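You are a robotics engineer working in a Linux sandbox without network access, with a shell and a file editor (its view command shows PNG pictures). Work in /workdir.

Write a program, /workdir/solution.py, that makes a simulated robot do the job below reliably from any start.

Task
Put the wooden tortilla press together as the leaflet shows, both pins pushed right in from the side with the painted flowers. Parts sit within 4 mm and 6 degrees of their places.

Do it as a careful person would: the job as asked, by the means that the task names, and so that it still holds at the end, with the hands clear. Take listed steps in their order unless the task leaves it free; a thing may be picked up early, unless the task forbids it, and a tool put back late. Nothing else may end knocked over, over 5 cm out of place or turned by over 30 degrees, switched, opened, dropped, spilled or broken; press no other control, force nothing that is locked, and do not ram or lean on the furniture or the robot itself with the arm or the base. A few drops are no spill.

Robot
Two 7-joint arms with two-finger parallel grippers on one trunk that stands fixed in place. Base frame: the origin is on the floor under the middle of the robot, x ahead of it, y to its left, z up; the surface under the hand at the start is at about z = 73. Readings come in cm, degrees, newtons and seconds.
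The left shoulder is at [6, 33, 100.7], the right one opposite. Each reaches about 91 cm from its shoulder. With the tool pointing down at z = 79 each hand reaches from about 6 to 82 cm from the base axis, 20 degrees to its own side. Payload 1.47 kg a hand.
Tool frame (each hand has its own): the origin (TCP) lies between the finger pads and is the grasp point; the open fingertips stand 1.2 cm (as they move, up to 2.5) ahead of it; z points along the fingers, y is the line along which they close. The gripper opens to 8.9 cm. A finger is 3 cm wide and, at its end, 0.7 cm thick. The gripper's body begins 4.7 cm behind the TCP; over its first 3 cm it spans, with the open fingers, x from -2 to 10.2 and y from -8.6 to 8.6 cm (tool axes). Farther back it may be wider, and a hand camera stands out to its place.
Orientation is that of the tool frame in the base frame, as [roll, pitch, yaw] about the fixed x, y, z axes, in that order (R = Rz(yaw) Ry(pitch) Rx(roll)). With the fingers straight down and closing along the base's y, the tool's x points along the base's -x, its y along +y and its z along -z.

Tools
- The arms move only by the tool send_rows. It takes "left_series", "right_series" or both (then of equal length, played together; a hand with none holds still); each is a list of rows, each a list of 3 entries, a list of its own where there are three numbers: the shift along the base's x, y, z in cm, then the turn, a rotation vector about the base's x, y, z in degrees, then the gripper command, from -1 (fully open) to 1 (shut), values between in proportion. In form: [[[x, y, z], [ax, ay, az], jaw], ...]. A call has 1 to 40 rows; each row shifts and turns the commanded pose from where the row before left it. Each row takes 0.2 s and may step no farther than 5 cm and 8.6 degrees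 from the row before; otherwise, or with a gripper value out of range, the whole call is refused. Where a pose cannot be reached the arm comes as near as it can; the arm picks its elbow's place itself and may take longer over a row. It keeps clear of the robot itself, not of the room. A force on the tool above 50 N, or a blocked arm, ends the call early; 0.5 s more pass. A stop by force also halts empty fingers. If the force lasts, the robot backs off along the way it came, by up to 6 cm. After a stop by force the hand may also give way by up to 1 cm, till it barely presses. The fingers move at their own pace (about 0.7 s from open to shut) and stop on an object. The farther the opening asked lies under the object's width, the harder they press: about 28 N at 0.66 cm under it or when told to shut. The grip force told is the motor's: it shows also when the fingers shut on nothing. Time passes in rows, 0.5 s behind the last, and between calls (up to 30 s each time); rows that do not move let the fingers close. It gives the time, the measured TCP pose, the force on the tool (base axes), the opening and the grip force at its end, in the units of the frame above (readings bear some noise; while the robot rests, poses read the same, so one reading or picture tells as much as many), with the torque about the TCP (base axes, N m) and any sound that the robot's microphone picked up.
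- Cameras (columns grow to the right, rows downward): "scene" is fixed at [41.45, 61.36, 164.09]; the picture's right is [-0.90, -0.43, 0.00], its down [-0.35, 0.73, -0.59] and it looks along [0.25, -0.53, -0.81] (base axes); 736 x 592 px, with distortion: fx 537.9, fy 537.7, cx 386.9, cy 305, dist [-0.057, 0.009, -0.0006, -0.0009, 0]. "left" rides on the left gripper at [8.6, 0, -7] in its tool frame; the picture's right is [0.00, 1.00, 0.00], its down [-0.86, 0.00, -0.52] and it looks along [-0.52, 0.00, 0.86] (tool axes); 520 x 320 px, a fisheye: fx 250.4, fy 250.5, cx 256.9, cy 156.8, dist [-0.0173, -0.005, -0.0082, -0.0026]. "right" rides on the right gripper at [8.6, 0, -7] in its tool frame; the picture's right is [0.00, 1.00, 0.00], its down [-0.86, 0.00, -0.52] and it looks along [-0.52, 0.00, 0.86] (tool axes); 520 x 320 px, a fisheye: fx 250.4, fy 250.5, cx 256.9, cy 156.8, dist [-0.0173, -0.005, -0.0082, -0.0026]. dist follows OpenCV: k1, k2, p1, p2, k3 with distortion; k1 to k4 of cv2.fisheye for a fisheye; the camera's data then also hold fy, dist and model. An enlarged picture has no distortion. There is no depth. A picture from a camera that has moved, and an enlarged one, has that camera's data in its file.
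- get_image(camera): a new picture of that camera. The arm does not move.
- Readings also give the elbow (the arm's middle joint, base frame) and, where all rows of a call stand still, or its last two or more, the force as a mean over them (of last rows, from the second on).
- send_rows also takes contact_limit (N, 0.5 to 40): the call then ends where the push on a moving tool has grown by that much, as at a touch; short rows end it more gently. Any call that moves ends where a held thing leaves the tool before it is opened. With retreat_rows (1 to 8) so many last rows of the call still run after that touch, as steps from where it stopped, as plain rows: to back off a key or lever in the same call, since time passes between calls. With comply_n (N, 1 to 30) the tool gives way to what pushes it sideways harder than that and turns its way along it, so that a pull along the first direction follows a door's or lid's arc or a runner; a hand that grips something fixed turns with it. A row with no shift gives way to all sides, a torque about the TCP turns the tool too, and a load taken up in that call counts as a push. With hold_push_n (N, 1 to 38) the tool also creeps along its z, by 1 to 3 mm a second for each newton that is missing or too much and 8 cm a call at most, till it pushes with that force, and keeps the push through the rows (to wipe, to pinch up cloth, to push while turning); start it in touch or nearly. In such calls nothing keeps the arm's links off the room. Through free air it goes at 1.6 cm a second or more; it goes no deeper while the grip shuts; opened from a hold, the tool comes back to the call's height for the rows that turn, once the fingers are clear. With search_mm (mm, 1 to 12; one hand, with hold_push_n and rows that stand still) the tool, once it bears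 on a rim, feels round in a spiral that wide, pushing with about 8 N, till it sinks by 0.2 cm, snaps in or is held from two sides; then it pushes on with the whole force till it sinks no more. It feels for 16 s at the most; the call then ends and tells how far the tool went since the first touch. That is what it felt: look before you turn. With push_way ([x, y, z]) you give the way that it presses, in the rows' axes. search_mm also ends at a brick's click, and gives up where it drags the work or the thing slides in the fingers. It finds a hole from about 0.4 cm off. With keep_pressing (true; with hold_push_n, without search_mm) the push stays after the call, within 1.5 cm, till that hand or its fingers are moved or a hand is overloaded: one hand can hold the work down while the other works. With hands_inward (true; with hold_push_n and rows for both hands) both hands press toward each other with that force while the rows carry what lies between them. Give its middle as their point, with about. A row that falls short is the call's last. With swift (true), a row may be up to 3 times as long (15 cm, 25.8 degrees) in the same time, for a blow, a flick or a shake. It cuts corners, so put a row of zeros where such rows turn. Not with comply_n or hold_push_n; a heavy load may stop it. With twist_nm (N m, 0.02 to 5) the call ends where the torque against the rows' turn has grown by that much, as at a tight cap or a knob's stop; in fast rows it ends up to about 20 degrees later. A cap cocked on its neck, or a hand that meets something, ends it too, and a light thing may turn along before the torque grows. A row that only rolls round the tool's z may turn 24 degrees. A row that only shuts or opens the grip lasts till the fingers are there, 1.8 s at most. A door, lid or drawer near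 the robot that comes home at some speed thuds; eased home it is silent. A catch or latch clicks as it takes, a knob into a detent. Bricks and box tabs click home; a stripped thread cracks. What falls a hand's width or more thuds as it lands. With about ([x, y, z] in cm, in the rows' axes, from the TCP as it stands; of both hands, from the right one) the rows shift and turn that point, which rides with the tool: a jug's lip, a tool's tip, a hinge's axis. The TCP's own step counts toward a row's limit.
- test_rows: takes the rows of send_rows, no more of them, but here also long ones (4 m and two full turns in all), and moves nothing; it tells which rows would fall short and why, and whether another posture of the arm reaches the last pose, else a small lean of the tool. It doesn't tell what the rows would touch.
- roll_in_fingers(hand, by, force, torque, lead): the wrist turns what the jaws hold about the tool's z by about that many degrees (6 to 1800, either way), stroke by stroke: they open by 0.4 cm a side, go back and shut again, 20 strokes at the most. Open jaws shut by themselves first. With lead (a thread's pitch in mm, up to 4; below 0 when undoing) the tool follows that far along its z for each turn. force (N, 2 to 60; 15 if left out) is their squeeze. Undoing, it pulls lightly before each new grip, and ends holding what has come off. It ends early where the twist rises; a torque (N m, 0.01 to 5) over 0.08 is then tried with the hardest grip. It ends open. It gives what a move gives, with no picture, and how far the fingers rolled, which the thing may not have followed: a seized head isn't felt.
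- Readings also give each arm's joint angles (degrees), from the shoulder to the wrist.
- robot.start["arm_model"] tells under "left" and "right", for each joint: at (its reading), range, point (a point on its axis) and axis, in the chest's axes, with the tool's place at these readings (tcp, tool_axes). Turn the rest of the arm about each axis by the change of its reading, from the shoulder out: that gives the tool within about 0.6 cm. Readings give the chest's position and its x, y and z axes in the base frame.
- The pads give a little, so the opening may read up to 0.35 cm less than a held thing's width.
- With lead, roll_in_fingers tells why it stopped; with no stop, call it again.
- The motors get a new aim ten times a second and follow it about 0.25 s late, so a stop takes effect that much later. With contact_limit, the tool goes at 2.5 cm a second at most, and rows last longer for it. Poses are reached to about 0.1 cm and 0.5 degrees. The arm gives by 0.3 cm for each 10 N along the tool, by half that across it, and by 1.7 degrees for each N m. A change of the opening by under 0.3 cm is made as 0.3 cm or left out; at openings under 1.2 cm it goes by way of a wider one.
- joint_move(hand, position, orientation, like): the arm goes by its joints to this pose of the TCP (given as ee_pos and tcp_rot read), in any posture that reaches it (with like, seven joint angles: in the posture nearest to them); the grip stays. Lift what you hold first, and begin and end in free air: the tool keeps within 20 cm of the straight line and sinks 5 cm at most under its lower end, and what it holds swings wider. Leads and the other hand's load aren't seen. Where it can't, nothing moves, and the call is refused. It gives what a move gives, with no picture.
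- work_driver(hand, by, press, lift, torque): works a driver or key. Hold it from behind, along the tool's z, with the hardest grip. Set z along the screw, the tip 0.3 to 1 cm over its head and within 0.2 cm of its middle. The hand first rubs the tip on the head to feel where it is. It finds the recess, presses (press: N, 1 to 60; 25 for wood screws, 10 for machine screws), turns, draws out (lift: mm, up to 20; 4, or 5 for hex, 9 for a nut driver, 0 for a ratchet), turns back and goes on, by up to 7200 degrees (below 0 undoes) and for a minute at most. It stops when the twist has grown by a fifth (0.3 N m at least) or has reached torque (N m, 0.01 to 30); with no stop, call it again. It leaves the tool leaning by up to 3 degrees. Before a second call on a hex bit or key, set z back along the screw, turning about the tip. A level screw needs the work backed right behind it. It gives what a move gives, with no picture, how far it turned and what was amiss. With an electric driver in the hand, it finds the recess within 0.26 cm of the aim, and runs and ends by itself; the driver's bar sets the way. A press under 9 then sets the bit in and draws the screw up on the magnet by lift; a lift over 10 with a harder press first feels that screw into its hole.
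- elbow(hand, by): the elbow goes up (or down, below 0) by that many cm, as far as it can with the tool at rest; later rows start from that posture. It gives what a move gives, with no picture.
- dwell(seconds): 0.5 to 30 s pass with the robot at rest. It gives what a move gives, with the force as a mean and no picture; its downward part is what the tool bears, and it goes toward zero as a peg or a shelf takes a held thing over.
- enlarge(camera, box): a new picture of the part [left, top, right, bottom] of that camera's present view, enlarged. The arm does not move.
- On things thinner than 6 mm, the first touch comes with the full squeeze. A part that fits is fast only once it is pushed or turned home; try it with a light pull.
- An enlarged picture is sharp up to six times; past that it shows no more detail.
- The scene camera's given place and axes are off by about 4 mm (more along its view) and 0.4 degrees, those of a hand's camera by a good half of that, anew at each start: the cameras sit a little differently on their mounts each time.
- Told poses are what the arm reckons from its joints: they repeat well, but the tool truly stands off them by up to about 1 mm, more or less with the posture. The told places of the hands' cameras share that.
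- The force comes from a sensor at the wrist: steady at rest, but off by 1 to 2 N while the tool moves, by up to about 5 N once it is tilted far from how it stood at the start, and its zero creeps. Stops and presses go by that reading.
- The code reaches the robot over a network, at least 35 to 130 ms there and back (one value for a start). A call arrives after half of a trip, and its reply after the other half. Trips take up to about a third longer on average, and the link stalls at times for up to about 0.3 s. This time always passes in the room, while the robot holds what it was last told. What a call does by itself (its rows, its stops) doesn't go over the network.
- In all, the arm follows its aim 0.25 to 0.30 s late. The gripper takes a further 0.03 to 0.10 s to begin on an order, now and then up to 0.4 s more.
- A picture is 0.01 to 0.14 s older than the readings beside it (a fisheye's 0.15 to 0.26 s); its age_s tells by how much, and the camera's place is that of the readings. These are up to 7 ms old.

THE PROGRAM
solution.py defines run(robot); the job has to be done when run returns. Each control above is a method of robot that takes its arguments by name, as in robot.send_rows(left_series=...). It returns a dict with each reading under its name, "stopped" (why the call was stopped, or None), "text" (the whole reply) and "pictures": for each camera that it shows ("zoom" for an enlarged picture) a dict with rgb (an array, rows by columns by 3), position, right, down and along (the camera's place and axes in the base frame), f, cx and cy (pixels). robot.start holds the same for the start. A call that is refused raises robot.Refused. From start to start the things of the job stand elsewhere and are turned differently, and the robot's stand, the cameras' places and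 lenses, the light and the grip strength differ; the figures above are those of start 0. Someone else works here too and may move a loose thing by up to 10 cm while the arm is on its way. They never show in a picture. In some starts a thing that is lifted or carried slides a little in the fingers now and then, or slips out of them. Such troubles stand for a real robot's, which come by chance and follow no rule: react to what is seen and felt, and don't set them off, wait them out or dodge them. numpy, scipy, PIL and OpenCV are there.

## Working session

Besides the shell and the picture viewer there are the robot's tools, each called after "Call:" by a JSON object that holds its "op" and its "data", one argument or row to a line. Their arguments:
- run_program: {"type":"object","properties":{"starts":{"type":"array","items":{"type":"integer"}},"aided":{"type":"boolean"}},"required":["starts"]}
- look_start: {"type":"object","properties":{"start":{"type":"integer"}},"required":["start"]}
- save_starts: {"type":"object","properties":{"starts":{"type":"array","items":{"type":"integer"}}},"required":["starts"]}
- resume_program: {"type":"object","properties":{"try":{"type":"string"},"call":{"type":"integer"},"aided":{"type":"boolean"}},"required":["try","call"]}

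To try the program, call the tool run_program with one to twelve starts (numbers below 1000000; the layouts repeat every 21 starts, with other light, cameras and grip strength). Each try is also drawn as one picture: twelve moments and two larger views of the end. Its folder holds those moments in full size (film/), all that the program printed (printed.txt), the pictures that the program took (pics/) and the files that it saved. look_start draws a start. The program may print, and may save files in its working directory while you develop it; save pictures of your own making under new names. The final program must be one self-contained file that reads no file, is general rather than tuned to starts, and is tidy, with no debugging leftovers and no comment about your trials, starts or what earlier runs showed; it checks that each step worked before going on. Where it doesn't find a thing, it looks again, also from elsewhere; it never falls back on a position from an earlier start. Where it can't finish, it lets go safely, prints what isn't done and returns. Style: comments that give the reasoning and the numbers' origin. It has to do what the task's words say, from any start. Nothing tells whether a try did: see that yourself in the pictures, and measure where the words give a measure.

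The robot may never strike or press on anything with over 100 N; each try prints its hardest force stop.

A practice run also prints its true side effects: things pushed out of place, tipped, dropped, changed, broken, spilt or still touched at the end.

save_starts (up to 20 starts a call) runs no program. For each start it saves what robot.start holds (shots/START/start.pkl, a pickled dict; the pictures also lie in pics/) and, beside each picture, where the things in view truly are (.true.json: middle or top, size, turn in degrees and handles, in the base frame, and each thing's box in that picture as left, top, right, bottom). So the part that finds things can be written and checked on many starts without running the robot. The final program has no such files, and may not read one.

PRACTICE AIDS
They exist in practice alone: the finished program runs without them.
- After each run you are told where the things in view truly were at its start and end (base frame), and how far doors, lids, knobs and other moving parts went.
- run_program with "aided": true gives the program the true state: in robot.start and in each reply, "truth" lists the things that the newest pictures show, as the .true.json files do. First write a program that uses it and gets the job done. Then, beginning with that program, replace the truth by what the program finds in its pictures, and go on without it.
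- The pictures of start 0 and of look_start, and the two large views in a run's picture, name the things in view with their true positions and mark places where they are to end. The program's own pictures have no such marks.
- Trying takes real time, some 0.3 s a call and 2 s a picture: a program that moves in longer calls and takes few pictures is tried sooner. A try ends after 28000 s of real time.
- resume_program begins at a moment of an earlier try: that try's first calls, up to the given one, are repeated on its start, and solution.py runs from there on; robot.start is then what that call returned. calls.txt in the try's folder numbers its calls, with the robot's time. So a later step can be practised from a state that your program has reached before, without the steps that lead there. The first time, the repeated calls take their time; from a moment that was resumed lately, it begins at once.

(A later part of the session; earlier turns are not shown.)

```bash
cd /workdir; cat dev/src/30_vision.py
```

```text
# --------------------------------------------------------------------------
# Pictures, and the fit of known shapes to the edges in them
# --------------------------------------------------------------------------

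def soft(value, width):
    return np.clip(0.5 + value / width, 0, 1)


def chroma(rgb):
    """Log ratios red/green and green/blue: they don't change in a shadow."""
    log = np.log(np.maximum(rgb, 0) + 5)
    return log[..., :2] - log[..., 1:]


class Estimate:
    """A pose to be fitted: T0 moved about a pivot, with a spread (cm, degrees)
    for each of the six ways along and about the given axes. With a carrier,
    it also moves as that estimate does."""

    def __init__(self, T0, shift, turn, pivot=(0, 0, 0), axes=np.eye(3), shape=None, carrier=None):
        self.T0, self.shape, self.carrier, self.frame = T0, shape, carrier, pose(apply(T0, pivot), axes)
        self.sigma = np.r_[np.broadcast_to(shift, 3), np.broadcast_to(turn, 3)]
        self.x, self.motion = np.zeros(6), SAME
        self.support, self.seen = 0.0, 0.0

    @property
    def T(self):
        return (self.carrier.motion if self.carrier else SAME) @ self.motion @ self.T0

    def move(self, change):
        self.x = self.x + change
        self.motion = self.frame @ pose(self.x[:3], self.x[3:]) @ inv(self.frame)


def loose(shape, T, shift, turn):
    return Estimate(T, shift, turn, shape.middle, shape=shape)


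class Camera:
    """What is learnt about one camera: its colour cast and how it really sits."""

    def __init__(self, on_hand):
        self.on_hand = on_hand
        self.white = np.array([0.05, 0.12])       # warm room light, till the board has been seen
        error = 0.22 if on_hand else 0.4          # cm and degrees, from the robot's description
        self.mount = Estimate(SAME, (error, error, 1.6 * error), error)


class View:
    def __init__(self, picture, camera, robot_bodies, pads=None):
        self.picture, self.camera, self.robot_bodies, self.pads = picture, camera, robot_bodies, pads
        axes = np.c_[picture["right"], picture["down"], picture["along"]]
        self.told = pose(picture["position"], Rotation.from_matrix(axes).as_matrix())
        self.image = cv2.GaussianBlur(picture["rgb"].astype(np.float32), (0, 0), 0.7)
        self.size = np.array(self.image.shape[1::-1])
        self.f = np.array([picture["f"], picture.get("fy", picture["f"])])
        # Each arm stands up to 1 mm off its told pose, so one's camera is off to the other.
        self.wobble = Estimate(SAME, 0.15, 0.2)
        self.maps_white = None

    @property
    def T(self):
        return self.told @ self.camera.mount.T @ self.wobble.T

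    def project(self, points):
        """Pixels of the points, and which of them lie in the picture."""
        p, model, T = self.picture, self.picture.get("model"), self.T
        x, y, z = T[:3, :3].T @ (points - T[:3, 3]).T
        ahead = z > 0.5
        x, y = x / np.maximum(z, 0.5), y / np.maximum(z, 0.5)
        r2 = x * x + y * y + 1e-12
        if model == "fisheye":
            k1, k2, k3, k4 = p["dist"]
            theta = np.arctan(np.sqrt(r2))
            t2 = theta * theta
            scale = theta * (1 + t2 * (k1 + t2 * (k2 + t2 * (k3 + t2 * k4)))) / np.sqrt(r2)
            x, y, ahead = x * scale, y * scale, ahead & (theta < 1.0)       # the image circle ends there
        elif model:
            k1, k2, p1, p2, k3 = p["dist"]
            scale = 1 + r2 * (k1 + r2 * (k2 + r2 * k3)) + 2 * (p1 * y + p2 * x)
            x, y, ahead = x * scale + p2 * r2, y * scale + p1 * r2, ahead & (r2 < 1.5)
        u, v = x * self.f[0] + p["cx"], y * self.f[1] + p["cy"]
        return np.stack([u, v], 1), ahead & (u > 2) & (v > 2) & (u < self.size[0] - 3) & (v < self.size[1] - 3)

    def unhidden(self, points, bodies, margin=-0.04):
        """Which points neither the bodies nor the robot hide."""
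        eye, clear = self.T[:3, 3], np.ones(len(points), bool)
        for group, extra in ((self.robot_bodies, 0.08), (bodies, margin)):
            for shape, T in group:
                back = inv(T)
                clear[clear] = ~shape.hides(apply(back, eye), apply(back, points[clear]), extra)
        return clear

    @property
    def maps(self):
        """For each pixel and material, how well the colour fits (0 to 1).

        Against the board's white, redness (the first ratio less the second) is
        under -0.1 for the pale wood, 0.1 to 0.25 for the dark wood and over
        0.5 for the pins' heads. Steel and board are both grey."""
        if self.maps_white is not self.camera.white:
            self.maps_white = self.camera.white
            a, b = np.moveaxis(chroma(self.image) - self.camera.white.astype(np.float32), 2, 0)
            value = self.image.max(2)
            lit = soft(value - 22, 12)
            pale = soft(b - 0.2, 0.12) * soft(b - a - 0.01, 0.08) * soft(a - 0.05, 0.08)
            dark = soft(a - b - 0.075, 0.06) * soft(0.38 - a + b, 0.12) * soft(a - 0.02, 0.08)
            red = soft(a - b - 0.4, 0.14)
            grey = soft(0.16 - np.hypot(a, b), 0.14)
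            self._maps = {PALE: pale * lit, DARK: dark * lit, RED: red * lit, WHITE: grey * lit, MIRROR: grey,
                          STEEL: grey * soft(value - 60, 30), BLACK: soft(75 - value, 40)}
        return self._maps

    def sample(self, image, pixels):
        pixels = pixels.astype(np.float32)
        return cv2.remap(image, pixels[..., 0], pixels[..., 1], cv2.INTER_LINEAR,
                         borderMode=cv2.BORDER_REPLICATE)

    def lookup(self, image, points, bodies=None):
        """The image's values at the points, and which of these are in sight."""
        pixels, seen = self.project(points)
        if bodies is not None:
            seen[seen] = self.unhidden(points[seen], bodies)
        column, row = np.round(pixels.clip(0, self.size - 1)).astype(int).T
        return image[row, column], seen


class Edges:
    """The edge points of one shape in one view, each with the three likeliest
    steps in the picture along its normal."""

    def __init__(self, view, target, bodies, reach):
        self.view, self.target = view, target
        shape, T = target.shape, target.T
        sight = unit(apply(inv(T), view.T[:3, 3]) - shape.points)
        a, b = (shape.face_a * sight).sum(1), (shape.face_b * sight).sum(1)
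        rim = ~shape.face_b.any(1)
        outline = (a * b < 0) & ~rim
        crease = ((shape.face_a * shape.face_b).sum(1) < 0.7) & (a > 0.15) & (b > 0.15)
        # A shaft can't be told from its shadow unless it's some 10 pixels wide.
        shaft = np.isin(shape.materials, (MIRROR, STEEL))
        close = view.f[0] > 10 * np.linalg.norm(T[:3, 3] - view.T[:3, 3])
        chosen = np.flatnonzero((outline | crease | (rim & (a > 0.2))) & (close | ~shaft))
        points = apply(T, shape.points[chosen])
        pixels, seen = view.project(points)
        if target is not view.pads:
            seen[seen] = view.unhidden(points[seen], bodies)
        chosen, points, pixels = chosen[seen], points[seen], pixels[seen]
        self.count = len(chosen)
        if not self.count:
            return
        tangent = (view.project(points + 0.01 * shape.tangent[chosen] @ T[:3, :3].T)[0] - pixels) * 100
        self.length = np.linalg.norm(tangent, axis=1) * shape.step[chosen]
        tangent = unit(tangent)
        normal = tangent[:, ::-1] * [-1, 1]
        outward = (shape.face_a + shape.face_b)[chosen] @ T[:3, :3].T
        flip = ((view.project(points + 0.01 * outward)[0] - pixels) * normal).sum(1) < 0
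        normal[flip] *= -1
        self.local, self.slack, self.pixels, self.normal = shape.points[chosen], shape.slack[chosen], pixels, normal
        self.kind, self.shaft = np.where(outline, 0, np.where(rim, 1, 2))[chosen], shaft[chosen]
        self.scale = view.f[0] / np.linalg.norm(points - view.T[:3, 3], axis=1)    # pixels per cm
        self.slope = np.stack([((view.project(points + 0.01 * axis)[0] - pixels) * normal).sum(1)
                               for axis in (X, Y, Z)], 1) * 100
        self.search(shape.materials[chosen], tangent, reach)

    def search(self, materials, tangent, reach):
        view = self.view
        radius = int(np.clip(2.5 * reach * np.median(self.scale), 3, 70))
        offsets = np.arange(-radius - 5, radius + 6)
        line = self.pixels[:, None] + self.normal[:, None] * offsets[:, None]
        rgb = sum(view.sample(view.image, line + tangent[:, None] * k) for k in (-1.2, 0, 1.2)) / 3
        match = np.zeros(line.shape[:2], np.float32)
        for material in set(materials):
            match[materials == material] = view.sample(view.maps[material], line[materials == material])

        def at(values, k):
            return values[:, 5 + k:values.shape[1] - 5 + k]

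        step = np.linalg.norm(np.gradient(rgb, axis=1), axis=2)
        level = 0.02 * rgb.mean(2) + 1.2
        inside, outside = (sum(at(match, k * side) for k in (2, 3, 4)) / 3 for side in (-1, 1))
        kind = self.kind[:, None]
        colour = np.where(kind == 0, (0.03 + inside) * (1 - 0.7 * outside),
                          np.where(kind == 1, 0.1 + 0.7 * np.maximum(inside, outside), 0.4 * inside * outside))
        # A mirror may have any colour. Of its stripes, the outline is the last
        # one before the calm background.
        calm = soft(0.5 - (at(step, 3) + at(step, 4) + at(step, 5)) / (3 * at(step, 0) + 1e-6), 0.8)
        colour[materials == MIRROR] = ((1 - 0.9 * inside * outside) * calm)[materials == MIRROR]
        colour[materials == STEEL] = (inside * (inside - outside).clip(0, 1))[materials == STEEL]
        left, mid, right = at(step, -1), at(step, 0), at(step, 1)
        strength = mid ** 2 / (mid ** 2 + at(level, 0) ** 2 * 2)
        weight = np.where((mid > left) & (mid >= right), strength * colour, 0)
        place = offsets[5:-5] + 0.5 * (left - right) / np.minimum(left - 2 * mid + right, -1e-6)
        best = np.argsort(-weight * np.exp(-(offsets[5:-5] / radius) ** 2), axis=1)[:, :3]
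        self.weight = np.take_along_axis(weight, best, 1)
        self.place = np.take_along_axis(place, best, 1).clip(-100, 100)

    def misses(self):
        """Pixels from each edge point to its three candidates, and the points."""
        points = apply(self.target.T, self.local)
        pixels = self.view.project(points)[0]
        return self.place - ((pixels - self.pixels) * self.normal).sum(1, keepdims=True), points

    def equations(self, tolerance, columns):
        """Weighted residuals and their derivatives by each estimate in columns."""
        miss, points = self.misses()
        sigma = np.hypot(np.hypot(tolerance, self.slack) * self.scale, 0.5)
        share = self.weight * np.exp(-0.5 * (miss / sigma[:, None]) ** 2)
        residual = (share * miss).sum(1) / (share.sum(1) + 1e-9)
        # Errors along an edge go together over some 12 pixels, or 2 cm.
        weight = share.sum(1) / (share.sum(1) + 0.12) * self.length / np.maximum(12, 2 * self.scale) / sigma ** 2
        jacobian = np.zeros((self.count, 6 * len(columns)))
        for k, estimate in enumerate(columns):
            if estimate is self.target or estimate is self.target.carrier:
                frame, sign = estimate.frame @ pose(estimate.x[:3]), 1
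            elif estimate is self.view.wobble or estimate is self.view.camera.mount:
                frame, sign = self.view.T, -1
            else:
                continue
            turning = np.radians(np.cross(points - frame[:3, 3], self.slope))
            jacobian[:, 6 * k:6 * k + 6] = sign * np.hstack([self.slope @ frame[:3, :3], turning @ frame[:3, :3]])
        return jacobian, residual, weight

    def support(self):
        """Length (cm) of the outline that the picture bears out, and of all of it."""
        miss = self.misses()[0]
        near = np.abs(miss) < np.hypot((0.03 + self.slack) * self.scale, 0.9)[:, None]
        length = self.length / self.scale * (self.kind < 2) * np.where(self.shaft, 0.4, 1)      # a shaft's is faint
        return length @ np.minimum((self.weight * near).max(1) / 0.3, 1), length.sum()


def colour_share(views, shape, T, bodies):
    """The share of the shape, as far as it's in sight, that shows its colour."""
    points = apply(T, (PIN_HEAD if shape is PIN else shape).template[0])
    values, seen = np.moveaxis([view.lookup(view.maps[shape.material], points, bodies) for view in views], 1, 0)
    return ((values * seen).sum() + 1) / (seen.sum() + 1)


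def fit(views, targets, bodies, reach=0.5, also=()):
    """Moves the targets (and the cameras' estimates in also) till their edges lie
    on those in the views. The search narrows from reach (cm) round by round.
    Each target gets its support (0 to 1) and the length of its outline in sight (cm)."""
    columns = [*targets, *also]
    prior = np.concatenate([estimate.sigma for estimate in columns]) ** -2.0
    while True:
        hiding = list(bodies) + [(target.shape, target.T) for target in targets]
        groups = [Edges(view, target, hiding, reach) for view in views for target in targets]
        groups += [Edges(view, view.pads, [], reach / 2) for view in views if view.pads and view.camera.mount in also]
        groups = [group for group in groups if group.count]
        for tolerance in reach * np.array([1, 1, 0.7, 0.5, 0.35]):
            normal = np.diag(prior)
            pull = -prior * np.concatenate([estimate.x for estimate in columns])
            for group in groups:
                jacobian, residual, weight = group.equations(tolerance, columns)
                normal += (jacobian.T * weight) @ jacobian
                pull += (jacobian.T * weight) @ residual
            for estimate, change in zip(columns, np.linalg.solve(normal, pull).reshape(-1, 6)):
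                estimate.move(change)
        if reach < 0.06:
            break
        reach *= 0.5
    for target in targets:
        found, target.seen = np.sum([(0, 0)] + [g.support() for g in groups if g.target is target], 0)
        others = [body for body in hiding if body[0] is not target.shape or gap(body[1], target.T)[0] > 0.5]
        target.support = found / max(target.seen, 3.0) * colour_share(views, target.shape, target.T, others)
```

```bash
cd /workdir; cat dev/src/40_robot.py dev/src/45_parts.py dev/src/50_find.py
```

```text
# --------------------------------------------------------------------------
# The arms
# --------------------------------------------------------------------------

class Trouble(Exception):
    """A step didn't work out; the caller looks again and tries anew."""


TOOL_DOWN = np.diag([-1.0, 1, -1])      # fingers down, the camera on the robot's side


def tool_pose(at, yaw=0.0, swing=(0, 0, 0)):
    return pose(at, swing) @ turned(Z, yaw) @ pose(turn=TOOL_DOWN)


def swing_and_yaw(T):
    """Splits a tool's orientation into its lean from the vertical and its yaw."""
    swing = unit(np.cross(-Z, T[:3, 2])) * angle_between(-Z, T[:3, 2])
    return swing, heading((pose(turn=-swing) @ T)[:3, 0]) - 180


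def glide(A, B, step=3.5, turn=7.0, extra_yaw=0.0):
    """The poses after A on a straight line to B. Lean and yaw change evenly, and
    extra_yaw of a full turn takes the long way round."""
    (swing_a, yaw_a), (swing_b, yaw_b) = swing_and_yaw(A), swing_and_yaw(B)
    shift, swing, yaw = B[:3, 3] - A[:3, 3], swing_b - swing_a, wrap(yaw_b - yaw_a) + extra_yaw
    count = int(max(np.linalg.norm(shift) / step, (np.linalg.norm(swing) + abs(yaw)) / turn)) + 1
    return [tool_pose(A[:3, 3] + s * shift, yaw_a + s * yaw, swing_a + s * swing)
            for s in np.arange(1, count + 1) / count]


def limb(a, b, radius):
    """A rod round the line from a to b, standing for a link of an arm."""
    ball = radius * unit([v for v in itertools.product((-1, 0, 1), repeat=3) if any(v)])
    return Shape().solid(np.vstack([a + ball, b + ball])).done(), np.eye(4)


class Arm:
    # From the arm model: shoulder to elbow, elbow to wrist, the wrist's offsets
    # along and across the tool, and the forearm axis's angle to its link.
    UPPER, FORE, ALONG, ACROSS, CRANK = 29.77, 35.12, 24.7, 7.6, np.radians(12.75)

    def __init__(self, rig, name):
        self.rig, self.name, self.side = rig, name, 1 if name == "left" else -1
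        self.model = rig.robot.start["arm_model"][name]
        self.chest = pose(rig.state["chest position"], np.transpose(rig.state["chest axes"]))
        self.shoulder = apply(self.chest, self.model["point"][0])
        self.jaw = -1.0
        self.load = None          # the part in the fingers
        self.grip = None          # and its pose in the tool frame
        self.failures = []        # tool poses that didn't work out
        # Out of the other arm's way, and leaning so that its camera watches the press.
        self.park = tool_pose((31, 48 * self.side, 103), -55 * self.side,
                              apply(turned(Z, -55 * self.side), -42 * Y))

    def reading(self, what):
        return np.array(self.rig.state[f"{self.name}_{what}"], float)

    @property
    def T(self):
        return pose(self.reading("ee_pos"),
                    Rotation.from_euler("xyz", self.reading("tcp_rot"), degrees=True).as_matrix())

    @property
    def opening(self):
        return float(self.reading("gripper_width"))

    @property
    def force(self):
        return self.reading("ft_force")

    def bodies(self):
        """The hand and the links as they stand now."""
        moved, points = self.chest, []
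        for point, axis, change in zip(self.model["point"], self.model["axis"],
                                       self.reading("joint angles") - self.model["at"]):
            points.append(apply(moved, point))
            moved = moved @ pose(point) @ turned(axis, change) @ pose(-np.array(point))
        hub = apply(self.T, -self.ALONG * Z)
        return [(hand_shape(round(self.opening, 1)), self.T), limb(points[0], points[3], 12),
                limb(points[3], points[4], 10), limb(points[4], hub, 6.5)]

    def posture(self, poses):
        """For each tool pose, with the elbow up: the spare reach (cm), the
        wrist's bend, and the last joint's angle. A straight or side-turned wrist
        counts as no bend, as the arm swings its elbow about wildly there."""
        poses = np.asarray(poses)
        z = poses[:, :3, 2]
        hub = poses[:, :3, 3] - self.ALONG * z - self.shoulder

        def across(v):
            return unit(v - z * (v * z).sum(1, keepdims=True))

        outward = offset = across(hub * [1, 1, 0] + 0.3 * np.linalg.norm(hub, axis=1, keepdims=True) * Z)
        for _ in range(6):
            wrist = hub - self.ACROSS * offset
            d = np.linalg.norm(wrist, axis=1)
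            inner = np.arccos(np.clip((d ** 2 + self.FORE ** 2 - self.UPPER ** 2) / (2 * d * self.FORE), -1, 1))
            pitch = (np.arcsin(wrist[:, 2] / d) - inner - self.CRANK)[:, None]
            forearm = unit(wrist * [1, 1, 0]) * np.cos(pitch) + Z * np.sin(pitch)
            offset = across(forearm)
        bend = np.degrees(np.arccos((forearm * z).sum(1).clip(-1, 1))) * ((offset * outward).sum(1) > 0.3)
        roll = np.degrees(np.arctan2((offset * poses[:, :3, 1]).sum(1), (offset * poses[:, :3, 0]).sum(1)))
        return self.UPPER + self.FORE - d, bend * (d > 17), roll * self.side

    def strain(self, poses):
        """0 for an easy pose, more near the arm's limits, the parked other hand
        or a pose that has failed, and infinite beyond the limits."""
        spare, bend, roll = self.posture(poses)
        apart = np.linalg.norm(poses[:, :3, 3] - 12 * poses[:, :3, 2] - self.rig.other(self).park[:3, 3], axis=1)
        cost = (np.maximum(3.5 - spare, 0) / 2 + np.maximum(28 - bend, 0) / 12
                + np.maximum(np.abs(roll) - 165, 0) / 20 + np.maximum(36 - apart, 0) / 4)
        for T in self.failures:
            cost += 3 * (np.abs(poses - T) < [0.3, 0.3, 0.3, 4]).all((1, 2))
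        return np.where((spare > 0.9) & (bend > 16) & (apart > 28), cost, np.inf)

    def pulled_in(self, T):
        """The pose, drawn towards the shoulder as far as the reach demands."""
        while self.posture([T])[0][0] < 1.5:
            T = shifted(T, unit(self.shoulder - T[:3, 3]) * [0.5, 0.5, 0])
        return T

    def sweep(self, stations):
        """Poses from here through the stations. Where the last joint would run into
        its stop, the leg after the first station turns the other way round."""
        def through(extra_yaw):
            legs = zip([self.T] + stations, stations)
            return [T for k, (A, B) in enumerate(legs) for T in glide(A, B, extra_yaw=extra_yaw * (k == 1))]

        rolls = np.r_[self.reading("joint angles")[6], self.posture(through(0))[2]]
        return through(-360 * self.side * np.round(np.unwrap(rolls, period=360)[-1] / 360))

    def raise_elbow(self):
        """An elbow that has swung aside stays there, and would cost reach later."""
        hub = apply(self.T, -self.ALONG * Z) - self.shoulder
        if abs((self.reading("elbow") - self.shoulder) @ unit(np.cross(hub, Z))) > 7:
            self.rig.state = self.rig.robot.elbow(hand=self.name, by=25)

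    def rows(self, poses, jaw):
        rows, last = [], self.T
        for T in poses:
            rows.append([(T[:3, 3] - last[:3, 3]).tolist(), rotvec(T @ inv(last)).tolist(), float(jaw)])
            last = T
        return rows

    def reaches(self, poses):
        """Asks the robot whether it can follow the poses. Long rows will do for that."""
        stride = len(poses) // 38 + 1
        rows = self.rows(poses[::-stride][::-1], self.jaw)
        try:
            return "fall short" not in self.rig.robot.test_rows(**{self.name + "_series": rows})["text"]
        except self.rig.robot.Refused:
            return False

    def follow(self, poses, opening=None, **options):
        """Plays the poses, and tells why the arm stopped, if it did."""
        if opening is not None:
            self.jaw = float(np.clip(1 - 2 * opening / FULL_OPENING, -1, 1))
        rows = self.rows(poses, self.jaw)
        for first in range(0, len(rows), 40):
            self.rig.state = self.rig.robot.send_rows(
                **{self.name + "_series": rows[first:first + 40]}, **options)
            if self.rig.state["stopped"]:
                return self.rig.state["stopped"]
        return None

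    def go(self, T, step=1.5, **options):
        """A straight move that comes to rest, since pictures lag the arm."""
        return self.follow(glide(self.T, T, step, min(4 * step, 7)) + [T], **options)

    def fingers(self, opening):
        self.follow([self.T], opening)


class Rig:
    """The robot's two arms and three cameras."""

    def __init__(self, robot):
        self.robot, self.state = robot, robot.start
        self.left, self.right = self.arms = Arm(self, "left"), Arm(self, "right")
        self.cameras = {name: Camera(name != "scene") for name in ("scene", "left", "right")}
        self.wide = {name: self.view(name, picture) for name, picture in robot.start["pictures"].items()}
        self.lens = {arm.name: inv(arm.T) @ self.wide[arm.name].told for arm in self.arms}

    def other(self, arm):
        return self.left if arm is self.right else self.right

    def view(self, name, picture):
        bodies, pads = [], None
        for arm in self.arms:
            if arm.name == name:
                bodies.append((hand_shape(round(arm.opening, 1), False), arm.T))
                pads = loose(pad_edges(arm.opening), arm.T, 0, 0)
            else:
                bodies += arm.bodies()
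        return View(picture, self.cameras[name], bodies, pads)

    def look(self, name):
        return self.view(name, self.robot.get_image(camera=name)["pictures"][name])

    def zoom(self, arm, points):
        """An enlarged picture round the points. Its box counts in undistorted pixels."""
        wide = copy.copy(self.wide[arm.name])
        wide.picture, wide.told = {**wide.picture, "model": None}, arm.T @ self.lens[arm.name]
        pixels = wide.project(points)[0].clip(0, wide.size)
        low, high = pixels.min(0), pixels.max(0)
        half = np.clip((high - low) / 2 + 8, wide.size.min() / 9, wide.size / 2)
        middle = np.clip((low + high) / 2, half, wide.size - half)
        reply = self.robot.enlarge(camera=arm.name, box=[int(v) for v in np.r_[middle - half, middle + half]])
        return self.view(arm.name, reply["pictures"]["zoom"])


# --------------------------------------------------------------------------
# The parts: how they rest, how they can be held, and where they go
# --------------------------------------------------------------------------

SLACK = 1.3                       # the fingers come in this much wider than the part
ALLOWED = np.array([0.4, 6.0])    # cm and degrees off its place, from the task


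class Grasp:
    """The tool's pose in a part's frame. Fitting is the extra cost of putting
    the part into the press held like this."""

    def __init__(self, T, width, cost=0.0, fitting=0.0):
        self.T, self.width, self.cost, self.fitting = T, width, cost, fitting

    def outline(self):
        """The hand's corners in the part's frame, as columns."""
        corners = apply(self.T, hand_shape(self.width).corners)
        return np.c_[corners, np.ones(len(corners))].T


def from_above(tips, closing, angle, width):
    """The tool with its fingertips at a point. They close along an axis and
    lean about it, with the camera low at angles over 0."""
    return pose(tips, np.c_[np.cross(closing, -Z), closing, -Z]) @ turned(Y, -angle) @ pose(-fingertip(width) * Z)


def flat_grasps(shape, point, closing, width, angles, fitting):
    """Grasps on two parallel faces. They cost more the less of the pads bears."""
    pad = np.array([(x, 0, fingertip(width) - z) for x in np.arange(-1.4, 1.5, 0.2) for z in np.arange(0.1, 3.7, 0.2)])
    for side, angle, depth in itertools.product((1, -1), angles, np.arange(1.3, -0.6, -0.25)):
        T = from_above(point, side * closing, angle, width) @ pose(depth * Z)
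        area = 0.04 * (shape.distances(apply(T, pad)) < 0).sum()
        if area > 1.3 and clearances(hand_shape(width + SLACK), T, [(shape, SAME)])[0] > 0.3:
            yield Grasp(T, width, 0.3 * max(8 - area, 0), fitting(side, angle))


def post_grasps(shape):
    # With the camera a little low it has the best view of the foot and the mortise.
    def fitting(side, angle):
        return abs(angle - 10) / 60 if -30 <= angle <= 40 else np.inf

    upright = range(-50, 51, 10)
    lying = [sign * angle for sign in (1, -1) for angle in (60, 75, 90, 105, 120, 130)]
    for closing, width in ((Y, 1.8), (X, 3.0)):
        yield from flat_grasps(shape, (0, 0, 0), closing, width, upright, fitting)
        yield from flat_grasps(shape, shape.middle, closing, width, lying, lambda side, angle: np.inf)


def bar_grasps(shape, x):
    # The camera is to ride over the hinge, where it sees the bar's end and both posts.
    def fitting(side, angle):
        return abs(angle) / 60 if side * x > 0 else np.inf

    return flat_grasps(shape, (x, 0, 0), Y, 3.0, range(-30, 31, 5), fitting)


def pin_grasps():
    # The 3 cm pads end 6 mm short of the head's face, which has to meet the post,
    # and 3.5 mm above the board. The camera must be able to see the tip.
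    for side, lean in itertools.product((1, -1), range(-20, 31, 5)):
        tips = (0, -0.6 - 1.5 * np.cos(np.radians(lean)), 1.5 * np.sin(np.radians(abs(lean))) - 1.3)
        fitting = abs(lean - 20) / 25 + 0.5 * (side > 0) if lean >= 0 else np.inf
        yield Grasp(from_above(tips, side * X, -side * lean, 2.3), 2.3, fitting=fitting)


class Kind:
    """Rests are the ways a part can lie on a flat top, the usual one first.
    Twins are the turns that make no difference to it. Lookalikes are turns about
    a point that change its outline so little that only its edges tell them apart."""

    def __init__(self, name, shape, rests, twins, grasps, lookalikes=(), about=None):
        self.name, self.shape, self.rests, self.twins, self.grasps = name, shape, rests, twins, list(grasps)
        about = pose(shape.middle if about is None else about)
        self.lookalikes = [SAME] + [about @ turn @ inv(about) for turn in lookalikes]


SHORT, TALL = (Kind(name, shape, [SAME, turned(X, 90), turned(Y, 90), turned(X, -90), turned(Y, -90)],
                    [SAME, turned(Z, 180)], post_grasps(shape),
                    [turned(Z, 45), turned(Z, 90), turned(Z, 135), turned(X, 180), turned(X, 180) @ turned(Z, 90)])
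               for name, shape in (("short post", SHORT_POST), ("tall post", TALL_POST)))
# The plate is held 2 cm off its middle of mass, the light lever 6 cm, towards their hinges.
PLATE_KIND = Kind("plate", PLATE, [SAME], [SAME], bar_grasps(PLATE, 8.5),
                  [turned(Z, yaw) for yaw in (90, 180, 270)], (HINGE_X, 0, 0))
LEVER_KIND = Kind("lever", LEVER, [SAME], [SAME], bar_grasps(LEVER, -6.5), [turned(Z, 180)])
# A pin lies with its tip down, or level on its rests with 5.5 mm of air under its head.
PIN_KIND = Kind("pin", PIN, [turned(X, -4.5), pose(0.55 * Z)],
                [turned(Y, roll) for roll in (0, 12, -12, 24, -24)], pin_grasps())


class Part:
    def __init__(self, kind):
        self.kind, self.shape = kind, kind.shape
        self.T = None            # where it was last seen; None while it's lost
        self.step = None         # the step that has put it into the press


class Step:
    """A part goes to its place along a way, the last stroke (cm) of it in a close fit."""

    def __init__(self, text, kind, x, y, stroke, way=-Z):
        self.text, self.kind, self.stroke, self.way = text, kind, stroke, way
        self.goal = pose((x, y, PLATE_HINGE_Z if x < 0 else LEVER_HINGE_Z))
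        self.tip = way * (kind.shape.corners @ way).max()      # what goes in first

    def off(self, T):
        """How far a part with this pose in the press frame is from its place:
        (cm, degrees). How a pin is turned about itself doesn't matter."""
        off = inv(self.goal) @ T
        turn = (angle_between(off[:3, 1], Y) if self.kind is PIN_KIND
                else min(gap(off, twin)[1] for twin in self.kind.twins))
        return np.array([max(gap(off, SAME, point)[0] for point in (0 * Z, self.kind.shape.middle)), turn])

    def begun(self, T):
        """Whether such a part is in its place at least part of the way."""
        back = np.clip((self.goal - T)[:3, 3] @ self.way, 0, self.stroke)
        return (self.off(shifted(T, back * self.way)) < 1.5 * ALLOWED).all()


# The leaflet's order. Of two posts the far one goes first, so as not to be in the other's way.
STEPS = [Step("far short post", SHORT, -HINGE_X, POST_Y, MORTISE_DEPTH),
         Step("near short post", SHORT, -HINGE_X, -POST_Y, MORTISE_DEPTH),
         Step("plate", PLATE_KIND, -HINGE_X, 0, POST_TOP + 1.4),
         Step("plate's pin", PIN_KIND, -HINGE_X, -POST_FACE_Y, SHAFT_LENGTH, Y),
         Step("far tall post", TALL, HINGE_X, POST_Y, MORTISE_DEPTH),
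         Step("near tall post", TALL, HINGE_X, -POST_Y, MORTISE_DEPTH),
         Step("lever", LEVER_KIND, HINGE_X, 0, POST_TOP + 1.3),
         Step("lever's pin", PIN_KIND, HINGE_X, -POST_FACE_Y, SHAFT_LENGTH, Y)]


# --------------------------------------------------------------------------
# Finding things: a colour's visual hull, a template on it, then the edge fit
# --------------------------------------------------------------------------

TABLE_TOP = 73.0                       # from the robot's description; the fit refines it
CELL = 0.6                             # a third of a post's thickness
FIELD = np.array([[14, -72, TABLE_TOP - 1.5], [100, 72, TABLE_TOP + 16]])     # all that the arms reach


def visual_hull(views, material, bodies, floors=()):
    """For each cell of the field, 0 to 1: do all views that see it show the material?
    A view doesn't count where a known thing of that colour stands behind the cell."""
    size = np.ceil((FIELD[1] - FIELD[0]) / CELL).astype(int)
    points = FIELD[0] + CELL * np.indices(size).reshape(3, -1).T
    hits = sum(np.prod(view.lookup(view.maps[material], points), 0) for view in views)
    likely = np.flatnonzero((hits > 1.5) & (points[:, 2] > TABLE_TOP))
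    for shape, T in [*bodies, *floors]:
        likely = likely[shape.distances(apply(inv(T), points[likely]), 0.5) > 0]
    points, alike = points[likely], [body for body in bodies if body[0].material == material]
    values, seen = np.moveaxis([view.lookup(view.maps[material], points, bodies) for view in views], 1, 0)
    telling = [view.unhidden(points + 40 * unit(points - view.T[:3, 3]), alike) for view in views]
    hull = np.zeros(size.prod(), np.float32)
    hull[likely] = np.minimum((values * seen * telling).sum(0) / 3, 1) * np.exp(-0.5 * ((1 - values) * seen).sum(0))
    return hull.reshape(size)


def likely_poses(hull, shape, rest, count):
    """The poses, resting that way at any yaw, in which the shape fills the hull best."""
    inside, around = shape.template
    anchor = inside[np.argmin(np.linalg.norm(inside - inside.mean(0), axis=1))]
    big = shape.radius > 10
    cells = np.argwhere(hull > 0.3)
    cells = cells[(cells[:, :2] % (1 + big) == 0).all(1)]
    if not len(cells):
        return []
    pad = int(2 * shape.radius / CELL) + 4
    padded = np.pad(hull, pad)
    strides = np.array(padded.strides) // padded.itemsize
    index = ((cells + pad) @ strides)[:, None]
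    turns = [turned(Z, yaw) @ rest for yaw in range(0, 360, 5 if big else 15)]

    def filling(points, turn):
        return padded.ravel()[index + np.round(apply(turn, points - anchor) / CELL).astype(int) @ strides].mean(1)

    scores = np.array([filling(inside, turn) - filling(around, turn) for turn in turns])
    best, found = scores.max(0), []
    while best.max() > 0.1 and len(found) < count:
        k = best.argmax()
        found.append((best[k], shifted(turns[scores[:, k].argmax()] @ pose(-anchor), FIELD[0] + CELL * cells[k])))
        best[np.linalg.norm((cells - cells[k])[:, :2], axis=1) * CELL < 1.5] = 0
    return found


def pin_poses(views, hull, bodies):
    """A pin's head is a red blob, and its shaft a bright grey ridge that runs out from it."""
    ridges = [view.maps[MIRROR] * soft(cv2.morphologyEx(grey, cv2.MORPH_TOPHAT, np.ones((9, 9))) / grey - 0.12, 0.2)
              for view in views for grey in [view.image.mean(2) + 10]]
    found = []
    for head in better_half(likely_poses(hull, PIN_HEAD, SAME, 4)):
        # It lies level on its rests, and on a flat top with its tip down.
        poses = [pose(apply(head, PIN_HEAD.middle), Z * yaw) @ turned(X, pitch) @ pose(-PIN_HEAD.middle)
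                 for yaw in range(0, 360, 3) for pitch in (0, -4.5)]
        points = np.vstack([apply(T, np.outer(np.linspace(1, 7, 12), Y)) for T in poses])
        values, seen = np.moveaxis([view.lookup(ridge, points, bodies) for view, ridge in zip(views, ridges)], 1, 0)
        scores = ((values * seen).sum(0) / (seen.sum(0) + 1)).reshape(len(poses), -1).mean(1)
        found.append((scores.max(), poses[scores.argmax()]))
    return found


def fits(views, shape, poses, bodies, reach=0.6):
    """Fits the shape from each of the poses; the result that agrees best comes first."""
    estimates = [loose(shape, T, 0.6, (4, 4, 12)) for T in poses]
    for estimate in estimates:
        fit(views, [estimate], bodies, reach)
    return sorted(estimates, key=lambda estimate: -estimate.support)


def better_half(scored_poses):
    best = max([score for score, _ in scored_poses], default=0)
    return [T for score, T in scored_poses if score > 0.5 * best]


def learn_white(views, points, bodies, share):
    """Sets each camera's white from that share of the points which is brightest."""
    for camera in {view.camera for view in views}:
        rgb = np.vstack([values[seen] for values, seen in
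                         (view.lookup(view.image, points, bodies) for view in views if view.camera is camera)])
        if len(rgb) > 100:
            camera.white = np.median(chroma(rgb[rgb.min(1) >= np.quantile(rgb.min(1), 1 - share)]), 0)
```

```bash
cd /workdir; cat dev/src/60_bench.py dev/src/65_plan.py
```

```text
# --------------------------------------------------------------------------
# What is known of the bench, and the ways across it
# --------------------------------------------------------------------------

# Tool places and yaws for the left hand, mirrored for the right: over the near
# table, the board's front and its far corner, outwards from the middle, and
# inwards from the side. They are 12 cm and more above the tallest part.
SURVEY = [((37, 22, 100), 15), ((52, 14, 97), 20), ((66, 35, 98), 25), ((65, 11, 97), 85), ((66, 42, 98), 255)]
SEEN_WELL = 0.45          # true fits have 0.6 to 0.9 of support, false ones up to 0.3


class Bench:
    def __init__(self, rig):
        self.rig = rig
        self.site = None          # the base's frame with y away from the robot,
        self.press = None         # and with y away from the flowers
        self.parts = [Part(step.kind) for step in STEPS]
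        self.surveys = 0
        self.changed = True       # something isn't where it was thought to be

    def lose(self, part):
        part.T, part.step, self.changed = None, None, True

    def floors(self):
        return [(TABLE, self.site), (BOARD, self.site), (BASE, self.press)]

    def level(self, points):
        """The height of the floor under each point."""
        levels = np.zeros(len(points))
        for shape, T in self.floors():
            low, high, local = shape.corners.min(0), shape.corners.max(0), apply(inv(T), points)
            levels[((local > low) & (local < high))[:, :2].all(1)] = T[2, 3] + high[2]
        return levels

    def things(self, *without):
        """All that stands on the table and the board."""
        if self.site is None:
            return []
        for arm in self.rig.arms:
            if arm.load:
                arm.load.T = arm.T @ arm.grip
        return ([(FITTINGS, self.site), (LEAFLET, self.site @ LEAFLET_PLACE)]
                + [(part.shape, part.T) for part in self.parts if part.T is not None and part not in without])

    def screens(self, *without):
        """All that can hide something from a camera."""
        return [(BASE, self.press)] + self.things(*without)

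    def loose_parts(self):
        return [part for part in self.parts if part.step is None and part.T is not None]

    def open_steps(self):
        return [step for step in STEPS if all(part.step is not step for part in self.parts)]

    def hinge(self, step):
        """The parts, in their order, that are already at the same end of the base as a step's."""
        return [part for other in STEPS[:STEPS.index(step)] for part in self.parts
                if part.step is other and other.goal[0, 3] == step.goal[0, 3]]

    def move_press(self, T):
        for part in self.parts:
            if part.step:
                part.T = T @ inv(self.press) @ part.T
        self.press = T

    # ---- moving about

    def travel(self, arm, goal, opening=None):
        """Up, across and down, as low as is safe, so that nothing could fall far.
        The fingers narrow on the way, but spread only at its end."""
        spread = opening is not None and opening > arm.opening + 0.3
        for poses in self.routes(arm, goal):
            if arm.reaches(poses):
                stopped = arm.follow(poses + [goal] * 2, None if spread else opening)
                if stopped:
                    raise Trouble(f"the {arm.name} arm stopped on its way: {stopped}")
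                arm.raise_elbow()
                if gap(arm.T, goal)[0] > 1:
                    arm.failures.append(goal)
                    raise Trouble(f"the {arm.name} arm fell short")
                if spread:
                    arm.fingers(opening)
                return
        arm.failures.append(goal)
        raise Trouble(f"the {arm.name} arm finds no way")

    def routes(self, arm, goal):
        start = arm.T
        bodies = self.floors() + self.things(arm.load) if self.site is not None else []
        moving = [(hand_shape(round(arm.opening, 1)), SAME)] + ([(arm.load.shape, arm.grip)] if arm.load else [])

        def room(T):
            return min([2.0] + [d for shape, held in moving for d in clearances(shape, T @ held, bodies)])

        enough = min(room(start), room(goal)) - 0.1
        awkward = []
        for height in np.arange(max(start[2, 3], goal[2, 3]), 112, 3.0):
            up, over = (arm.pulled_in(shifted(T, (height - T[2, 3]) * Z)) for T in (start, goal))
            direct = arm.sweep([up, over, goal])
            middle = direct[len(direct) // 2]
            upright = arm.pulled_in(tool_pose([*middle[:2, 3], height], swing_and_yaw(middle)[1]))
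            for poses in (direct, arm.sweep([up, upright, over, goal])):
                if all(room(T) >= enough for T in poses):
                    if (arm.posture(poses)[1] > 12).all():
                        yield poses
                    else:
                        awkward.append(poses)
        yield from awkward

    def park(self, arm):
        if gap(arm.T, arm.park)[0] > 2:
            self.travel(arm, arm.park, FULL_OPENING)

    # ---- looking

    def survey(self):
        """Looks at the whole bench with all cameras, each time from other places."""
        aside = np.random.default_rng(self.surveys).uniform(-1, 1, 4) * [4, 7, 2, 10] * (self.surveys > 0)
        self.surveys += 1
        views = []
        for arm in self.rig.arms:
            self.park(self.rig.other(arm))
            for (x, y, z), yaw in SURVEY:
                T = tool_pose(aside[:3] + (x, y * arm.side, z), (yaw + abs(aside[3])) * arm.side)
                self.travel(arm, arm.pulled_in(T), FULL_OPENING)
                views.append(self.rig.look(arm.name))
        self.park(arm)
        self.understand(views + [self.rig.look("scene")])

    def understand(self, views):
        first = self.site is None
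        if first:
            self.find_site(views)
        else:
            self.find_base(views)
        self.confirm(views, self.parts)
        for step in self.open_steps():
            self.find_begun(step, views)
        hulls = {}
        # Big parts first, as they hide the small ones.
        for part in sorted(self.parts, key=lambda part: -part.shape.radius):
            if part.T is None:
                material = part.shape.material
                if material not in hulls:
                    hulls[material] = visual_hull(views, material, self.screens(), self.floors())
                self.find(part, views, hulls[material])
        if first:
            self.calibrate(views, 0.25)
            self.find_flowers(views)
        for part in self.loose_parts():
            self.settle(part)
        self.changed = False

    def find_site(self, views):
        """The board, with all that is fixed on it and behind it, is laid out round the base."""
        # It is the brightest thing in front of the robot.
        learn_white(views, np.array([(x, y, TABLE_TOP) for x in range(40, 86) for y in range(-40, 41)]), [], 0.2)
        self.find_base(views)
        self.site = self.press
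        board = [(x, y, BOARD_Z) for x in range(-34, 35) for y in range(-18, 15)]
        learn_white(views, apply(self.site, board), self.screens(), 0.5)
        self.calibrate(views, 0.8)

    def find_base(self, views):
        """Looks for the base where it was, if it has been seen before, and then all over the bench."""
        last = self.press
        yaw = -90 if last is None else heading(last[:3, 0])

        def lay(T):
            # Of its two like ends, each stays on its side.
            height = T[2, 3] if self.site is None else self.site[2, 3]
            self.move_press(pose([*T[:2, 3], height], Z * (yaw + wrap(2 * (heading(T[:3, 0]) - yaw)) / 2)))

        def fitted(T):
            lay(T)
            return fits(views, BASE, [self.press], self.things(), 1.0)

        found = [] if last is None else fitted(last)
        if not found or found[0].support < SEEN_WELL:
            for T in better_half(likely_poses(visual_hull(views, DARK, []), BASE, SAME, 4)):
                found += fitted(T)
        base = max(found, key=lambda estimate: estimate.support, default=None)
        if base is None or base.support < 0.3:
            self.move_press(last)
            raise Trouble("the base isn't to be seen")
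        lay(base.T)

    def find_flowers(self, views):
        """They are cream on the dark wood, in the middle of one long side."""
        patch, shares = np.mgrid[-4.5:4.5:0.2, -8.62:-8:1, -2.2:-1.2:0.2].reshape(3, -1).T, []
        sides = [self.site, self.site @ turned(Z, 180)]
        for T in sides:
            values, seen = np.moveaxis([view.lookup(view.maps[DARK], apply(T, patch), self.screens())
                                        for view in views], 1, 0)
            # A side that no camera sees counts as half-way between plain and painted.
            shares.append((((1 - values) * seen).sum() + 0.25 * 50) / (seen.sum() + 50))
        self.press = sides[np.argmax(shares)]

    def find_begun(self, step, views):
        """Looks whether a lost part is in a step's place, wholly or part of the way."""
        part = next((part for part in self.parts if part.T is None and part.kind is step.kind), None)
        if part:
            poses = [self.press @ shifted(step.goal, -back * step.way) for back in np.arange(0, step.stroke)]
            best = fits(views, part.shape, poses, self.screens())[0]
            T = inv(self.press) @ best.T
            if best.support > SEEN_WELL and step.begun(T):
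                part.T, part.step = best.T, step if (step.off(T) < 0.8 * ALLOWED).all() else None

    def calibrate(self, views, reach):
        """Fits the cameras' mounts together with everything that has been found."""
        base, board = (loose(shape, self.site, (0.5, 0.5, 0.3), (0.05, 0.05, 1)) for shape in (BASE, BOARD))
        parts = {part: loose(part.shape, part.T, 0.3, 2) for part in self.loose_parts()}
        fit(views, [base, board, *parts.values()], self.things(*parts), reach,
            [camera.mount for camera in self.rig.cameras.values()])
        self.site = self.press = base.T
        for part, estimate in parts.items():
            part.T = estimate.T

    def find(self, part, views, hull):
        kind = part.kind
        if kind is PIN_KIND:
            poses = pin_poses(views, hull, self.screens())
        else:
            poses = [found for k, rest in enumerate(kind.rests[:3])
                     for found in likely_poses(hull, part.shape, rest, 2 if k else 5)]
        best = None
        roughs = fits(views, part.shape, better_half(poses), self.screens())
        for rough in sorted(roughs, key=lambda rough: not self.at_rest(part.shape, rough.T))[:4]:
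            for estimate in fits(views, part.shape, [rough.T @ turn for turn in kind.lookalikes], self.screens()):
                if (estimate.support > (best.support if best else SEEN_WELL) and estimate.seen > 2 * part.shape.radius
                        and self.at_rest(part.shape, estimate.T)):
                    best = estimate
            if best and best.support > 0.75:
                break
        if best:
            part.T = best.T
            cells = np.argwhere(hull > 0)
            hull[tuple(cells[part.shape.distances(apply(inv(part.T), FIELD[0] + CELL * cells)) < 1].T)] = 0

    def settle(self, part):
        """Lays a part's pose flat if it's nearly so, since a fit is weakest in height and tilt."""
        well_seen = PIN_HEAD if part.kind is PIN_KIND else part.shape
        corners, middle = apply(part.T, well_seen.corners), apply(part.T, well_seen.middle)
        level, least = self.level([middle])[0], 0.6
        for rest in part.kind.rests:
            up = part.T[:3, :3] @ rest[2, :3]
            change = pose(middle, unit(np.cross(up, Z)) * angle_between(up, Z)) @ pose(-middle)
            change[2, 3] += level + rest[2, 3] - apply(change @ part.T, part.shape.corners)[:, 2].min()
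            moved = np.linalg.norm(apply(change, corners) - corners, axis=1).max()
            if moved < least:
                least, flat = moved, change @ part.T
        if least < 0.6:
            part.T = flat

    def at_rest(self, shape, T):
        """Whether a thing so placed bears on something, and runs into nothing."""
        bodies = self.floors() + self.things()
        room = clearances(shape, T, bodies)
        shared = max((body.distances(apply(inv(U) @ T, shape.template[0])) < 0).mean() for body, U in bodies)
        return (min(room) > -0.6 and shared < 0.2
                and any(d < 0.6 for d, (body, _) in zip(room, bodies) if body is not LEAFLET))

    def confirm(self, views, parts):
        """Forgets those of the parts that are in sight but no longer where they were."""
        for part in parts:
            if part.T is not None:
                estimate = loose(part.shape, part.T, 0.15, 1.5)
                fit(views, [estimate], self.screens(part), 0.25)
                if estimate.seen > 2 * part.shape.radius and estimate.support < 0.25:
                    self.lose(part)


# --------------------------------------------------------------------------
# Choosing the hand and the grasp, with stopovers where no one grasp will do
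# --------------------------------------------------------------------------

HOVER = 7.0               # the hand looks from this far above its grasp
REGRASP = 2.5             # what a stopover costs, on the scale of Arm.strain
MAX_TILT = 55
# Places (x, y) from the base: on the table and the board before it, and on the base itself.
STOPOVERS = [(x, -31) for x in (-24, -12, 0, 12, 24)] + [(-26, -9), (-20, -14.5), (-6, -14.5), (8, -14.5), (0, 0)]
OUT_OF_THE_WAY = [(x, y) for x in (-38, -27, 27, 38) for y in (-25, -31)]


class Move:
    """One hand takes a part and puts it somewhere: into the press, if step is set."""

    def __init__(self, cost, part, arm, grasp, to, step):
        self.cost, self.part, self.arm, self.grasp, self.to, self.step = cost, part, arm, grasp, to, step
        self.origin = part.T
        self.taken = inv(grasp.T)         # the part in the tool frame, until it's seen to have slid


class Planner:
    def __init__(self, bench):
        self.bench, self.arms = bench, bench.rig.arms

    def next_move(self, step):
        """The first move towards doing the step; it may be one that clears the way."""
        bench = self.bench
        goals = [bench.press @ step.goal @ twin for twin in step.kind.twins]
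        parts = [part for part in bench.loose_parts() if part.kind is step.kind]
        approach = [(step.kind.shape, bench.press @ shifted(step.goal, -back * step.way))
                    for back in (0, step.stroke + 2)]
        blocking = [part for part in bench.loose_parts() if min(clearances(part.shape, part.T, approach)) < 0.6]
        if len(blocking) == 1 and blocking[0] in parts:
            parts, blocking = blocking, []
        move = None if blocking else self.cheapest(parts, goals, step)
        if move is None and not blocking:
            # Perhaps a neighbour leaves no room for the hand.
            near = [apply(T, step.kind.shape.middle) for T in goals[:1] + [part.T for part in parts]]
            others = sorted(bench.loose_parts(), key=lambda other: np.linalg.norm(
                near - apply(other.T, other.shape.middle), axis=1).min())
            blocking = (other for other in others
                        if self.cheapest([part for part in parts if part is not other], goals, step, other))
        for other in blocking:
            move = self.cheapest([other], self.resting(other, OUT_OF_THE_WAY), None)
            if move:
                break
        if move is None:
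            bench.changed = True
            raise Trouble(f"there is no way to take the {step.kind.name}")
        return move

    def cheapest(self, parts, goals, step, ignored=None):
        best = None
        for stopovers in ([], STOPOVERS):
            for part in parts:
                limit = best.cost if best else np.inf
                if limit > REGRASP * (1 + bool(stopovers)):
                    best = self.search(part, goals, self.resting(part, stopovers), step, ignored, limit) or best
        return best

    def cost_as_held(self, move, stop, step=None):
        """The cost of bringing the part to a stop as it sits in the fingers now."""
        grasp = Grasp(inv(move.arm.grip), move.grasp.width)
        cost = self.effort(move.part, stop, [grasp])[self.arms.index(move.arm)]
        return cost + self.crowding(move.part, stop, grasp, step) if cost < np.inf else cost

    def place_to_leave(self, move):
        """The best place near by for a part that can't go where it was to go."""
        stops = [move.origin] + self.resting(move.part, STOPOVERS + OUT_OF_THE_WAY)
        costs = [self.cost_as_held(move, stop) + np.dot(gap(stop, move.part.T), (1 / 20, 1 / 90)) for stop in stops]
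        return stops[np.argmin(costs)] if min(costs) < np.inf else None

    def resting(self, part, places):
        """The poses in which the part could be left at these places."""
        bench, shape, found = self.bench, part.shape, []
        things = bench.things(part)
        for place, rest, yaw in itertools.product(places, part.kind.rests, range(0, 360, 30)):
            T = bench.site @ pose((*place, 0), Z * yaw) @ rest @ pose(-shape.middle)
            corners = apply(T, shape.corners)
            levels = bench.level(corners + 1.5 * unit(corners - apply(T, shape.middle)))
            T = shifted(T, (levels[0] - corners[:, 2].min()) * Z)
            if np.ptp(levels) < 0.1 and not rest[2, 3] and min(clearances(shape, T, things)) > 2.4:
                found.append(T)
        return found

    def effort(self, part, stop, grasps):
        """The cost of holding the part at a stop, for each arm and grasp, neighbours aside."""
        tools = stop @ np.array([grasp.T for grasp in grasps])
        tilt = np.degrees(np.arccos(-tools[:, 2, 2].clip(-1, 1)))
        lowest = (stop[2] @ np.array([grasp.outline for grasp in grasps])).min(1)
        usable = np.flatnonzero((tilt < MAX_TILT) & (lowest > self.bench.level([apply(stop, part.shape.middle)]) + 0.2))
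        cost, tools = np.full((2, len(grasps)), np.inf), tools[usable]
        for k, arm in enumerate(self.arms if len(usable) else ()):
            strain = np.maximum(arm.strain(tools), arm.strain(pose(HOVER * Z) @ tools))
            cost[k, usable] = strain + (tilt[usable] / 40) ** 2 + [grasps[i].cost / 2 for i in usable]
        return cost.ravel()

    def crowding(self, part, stop, grasp, step=None, ignored=None):
        """The cost of the neighbours along the hand's way in and out; infinite if it would touch."""
        bench, hand, tool = self.bench, hand_shape(grasp.width + SLACK), stop @ grasp.T
        offsets = [height * Z for height in np.arange(0, HOVER + 1, 2.4)]
        if step:
            offsets += [bench.press[:3, :3] @ step.way * -back for back in (2, 5, step.stroke + 2)]
        if min(clearances(hand, tool, bench.floors())) < 0.2:
            return np.inf
        room, things = 2.0, bench.things(part, ignored)
        for offset in offsets:
            room = min(room, *clearances(hand, shifted(tool, offset), things))
            if room < 0.35:
                return np.inf
        return 0.3 / room - 0.15

    def search(self, part, goals, stopovers, step, ignored, limit):
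        """The first move of the cheapest chain, if that costs less than the limit.
        Neighbours are slow to check, so only the best chain's are, till it holds."""
        grasps, stops = part.kind.grasps, [part.T] + goals + stopovers
        last = np.isin(np.arange(len(stops)), 1 + np.arange(len(goals)))
        cost = np.array([self.effort(part, stop, grasps) for stop in stops])
        cost[last] += np.tile([grasp.fitting if step else 0 for grasp in grasps], 2)
        checked = set()
        while len(checked) < 1500:
            remaining = np.where(last, 0, np.inf)
            for _ in range(3 if stopovers else 1):
                arriving = cost + remaining[:, None]
                leaving = cost + arriving.min(0) + REGRASP
                remaining = np.where(last, 0, leaving.min(1))
            if remaining[0] >= limit:
                break
            chain, stop = [], 0
            while not last[stop]:
                hold = leaving[stop].argmin()
                chain.append((stop, hold))
                stop = arriving[:, hold].argmin()
                chain.append((stop, hold))
            if checked.issuperset(chain):
                stop, hold = chain[1]
                return Move(remaining[0], part, self.arms[hold // len(grasps)], grasps[hold % len(grasps)],
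                            stops[stop], step if last[stop] else None)
            for stop, hold in set(chain) - checked:
                both = hold % len(grasps) + np.array([0, len(grasps)])
                cost[stop, both] += self.crowding(part, stops[stop], grasps[both[0]], step if last[stop] else None, ignored)
                checked.update((stop, k) for k in both)
        return None
```

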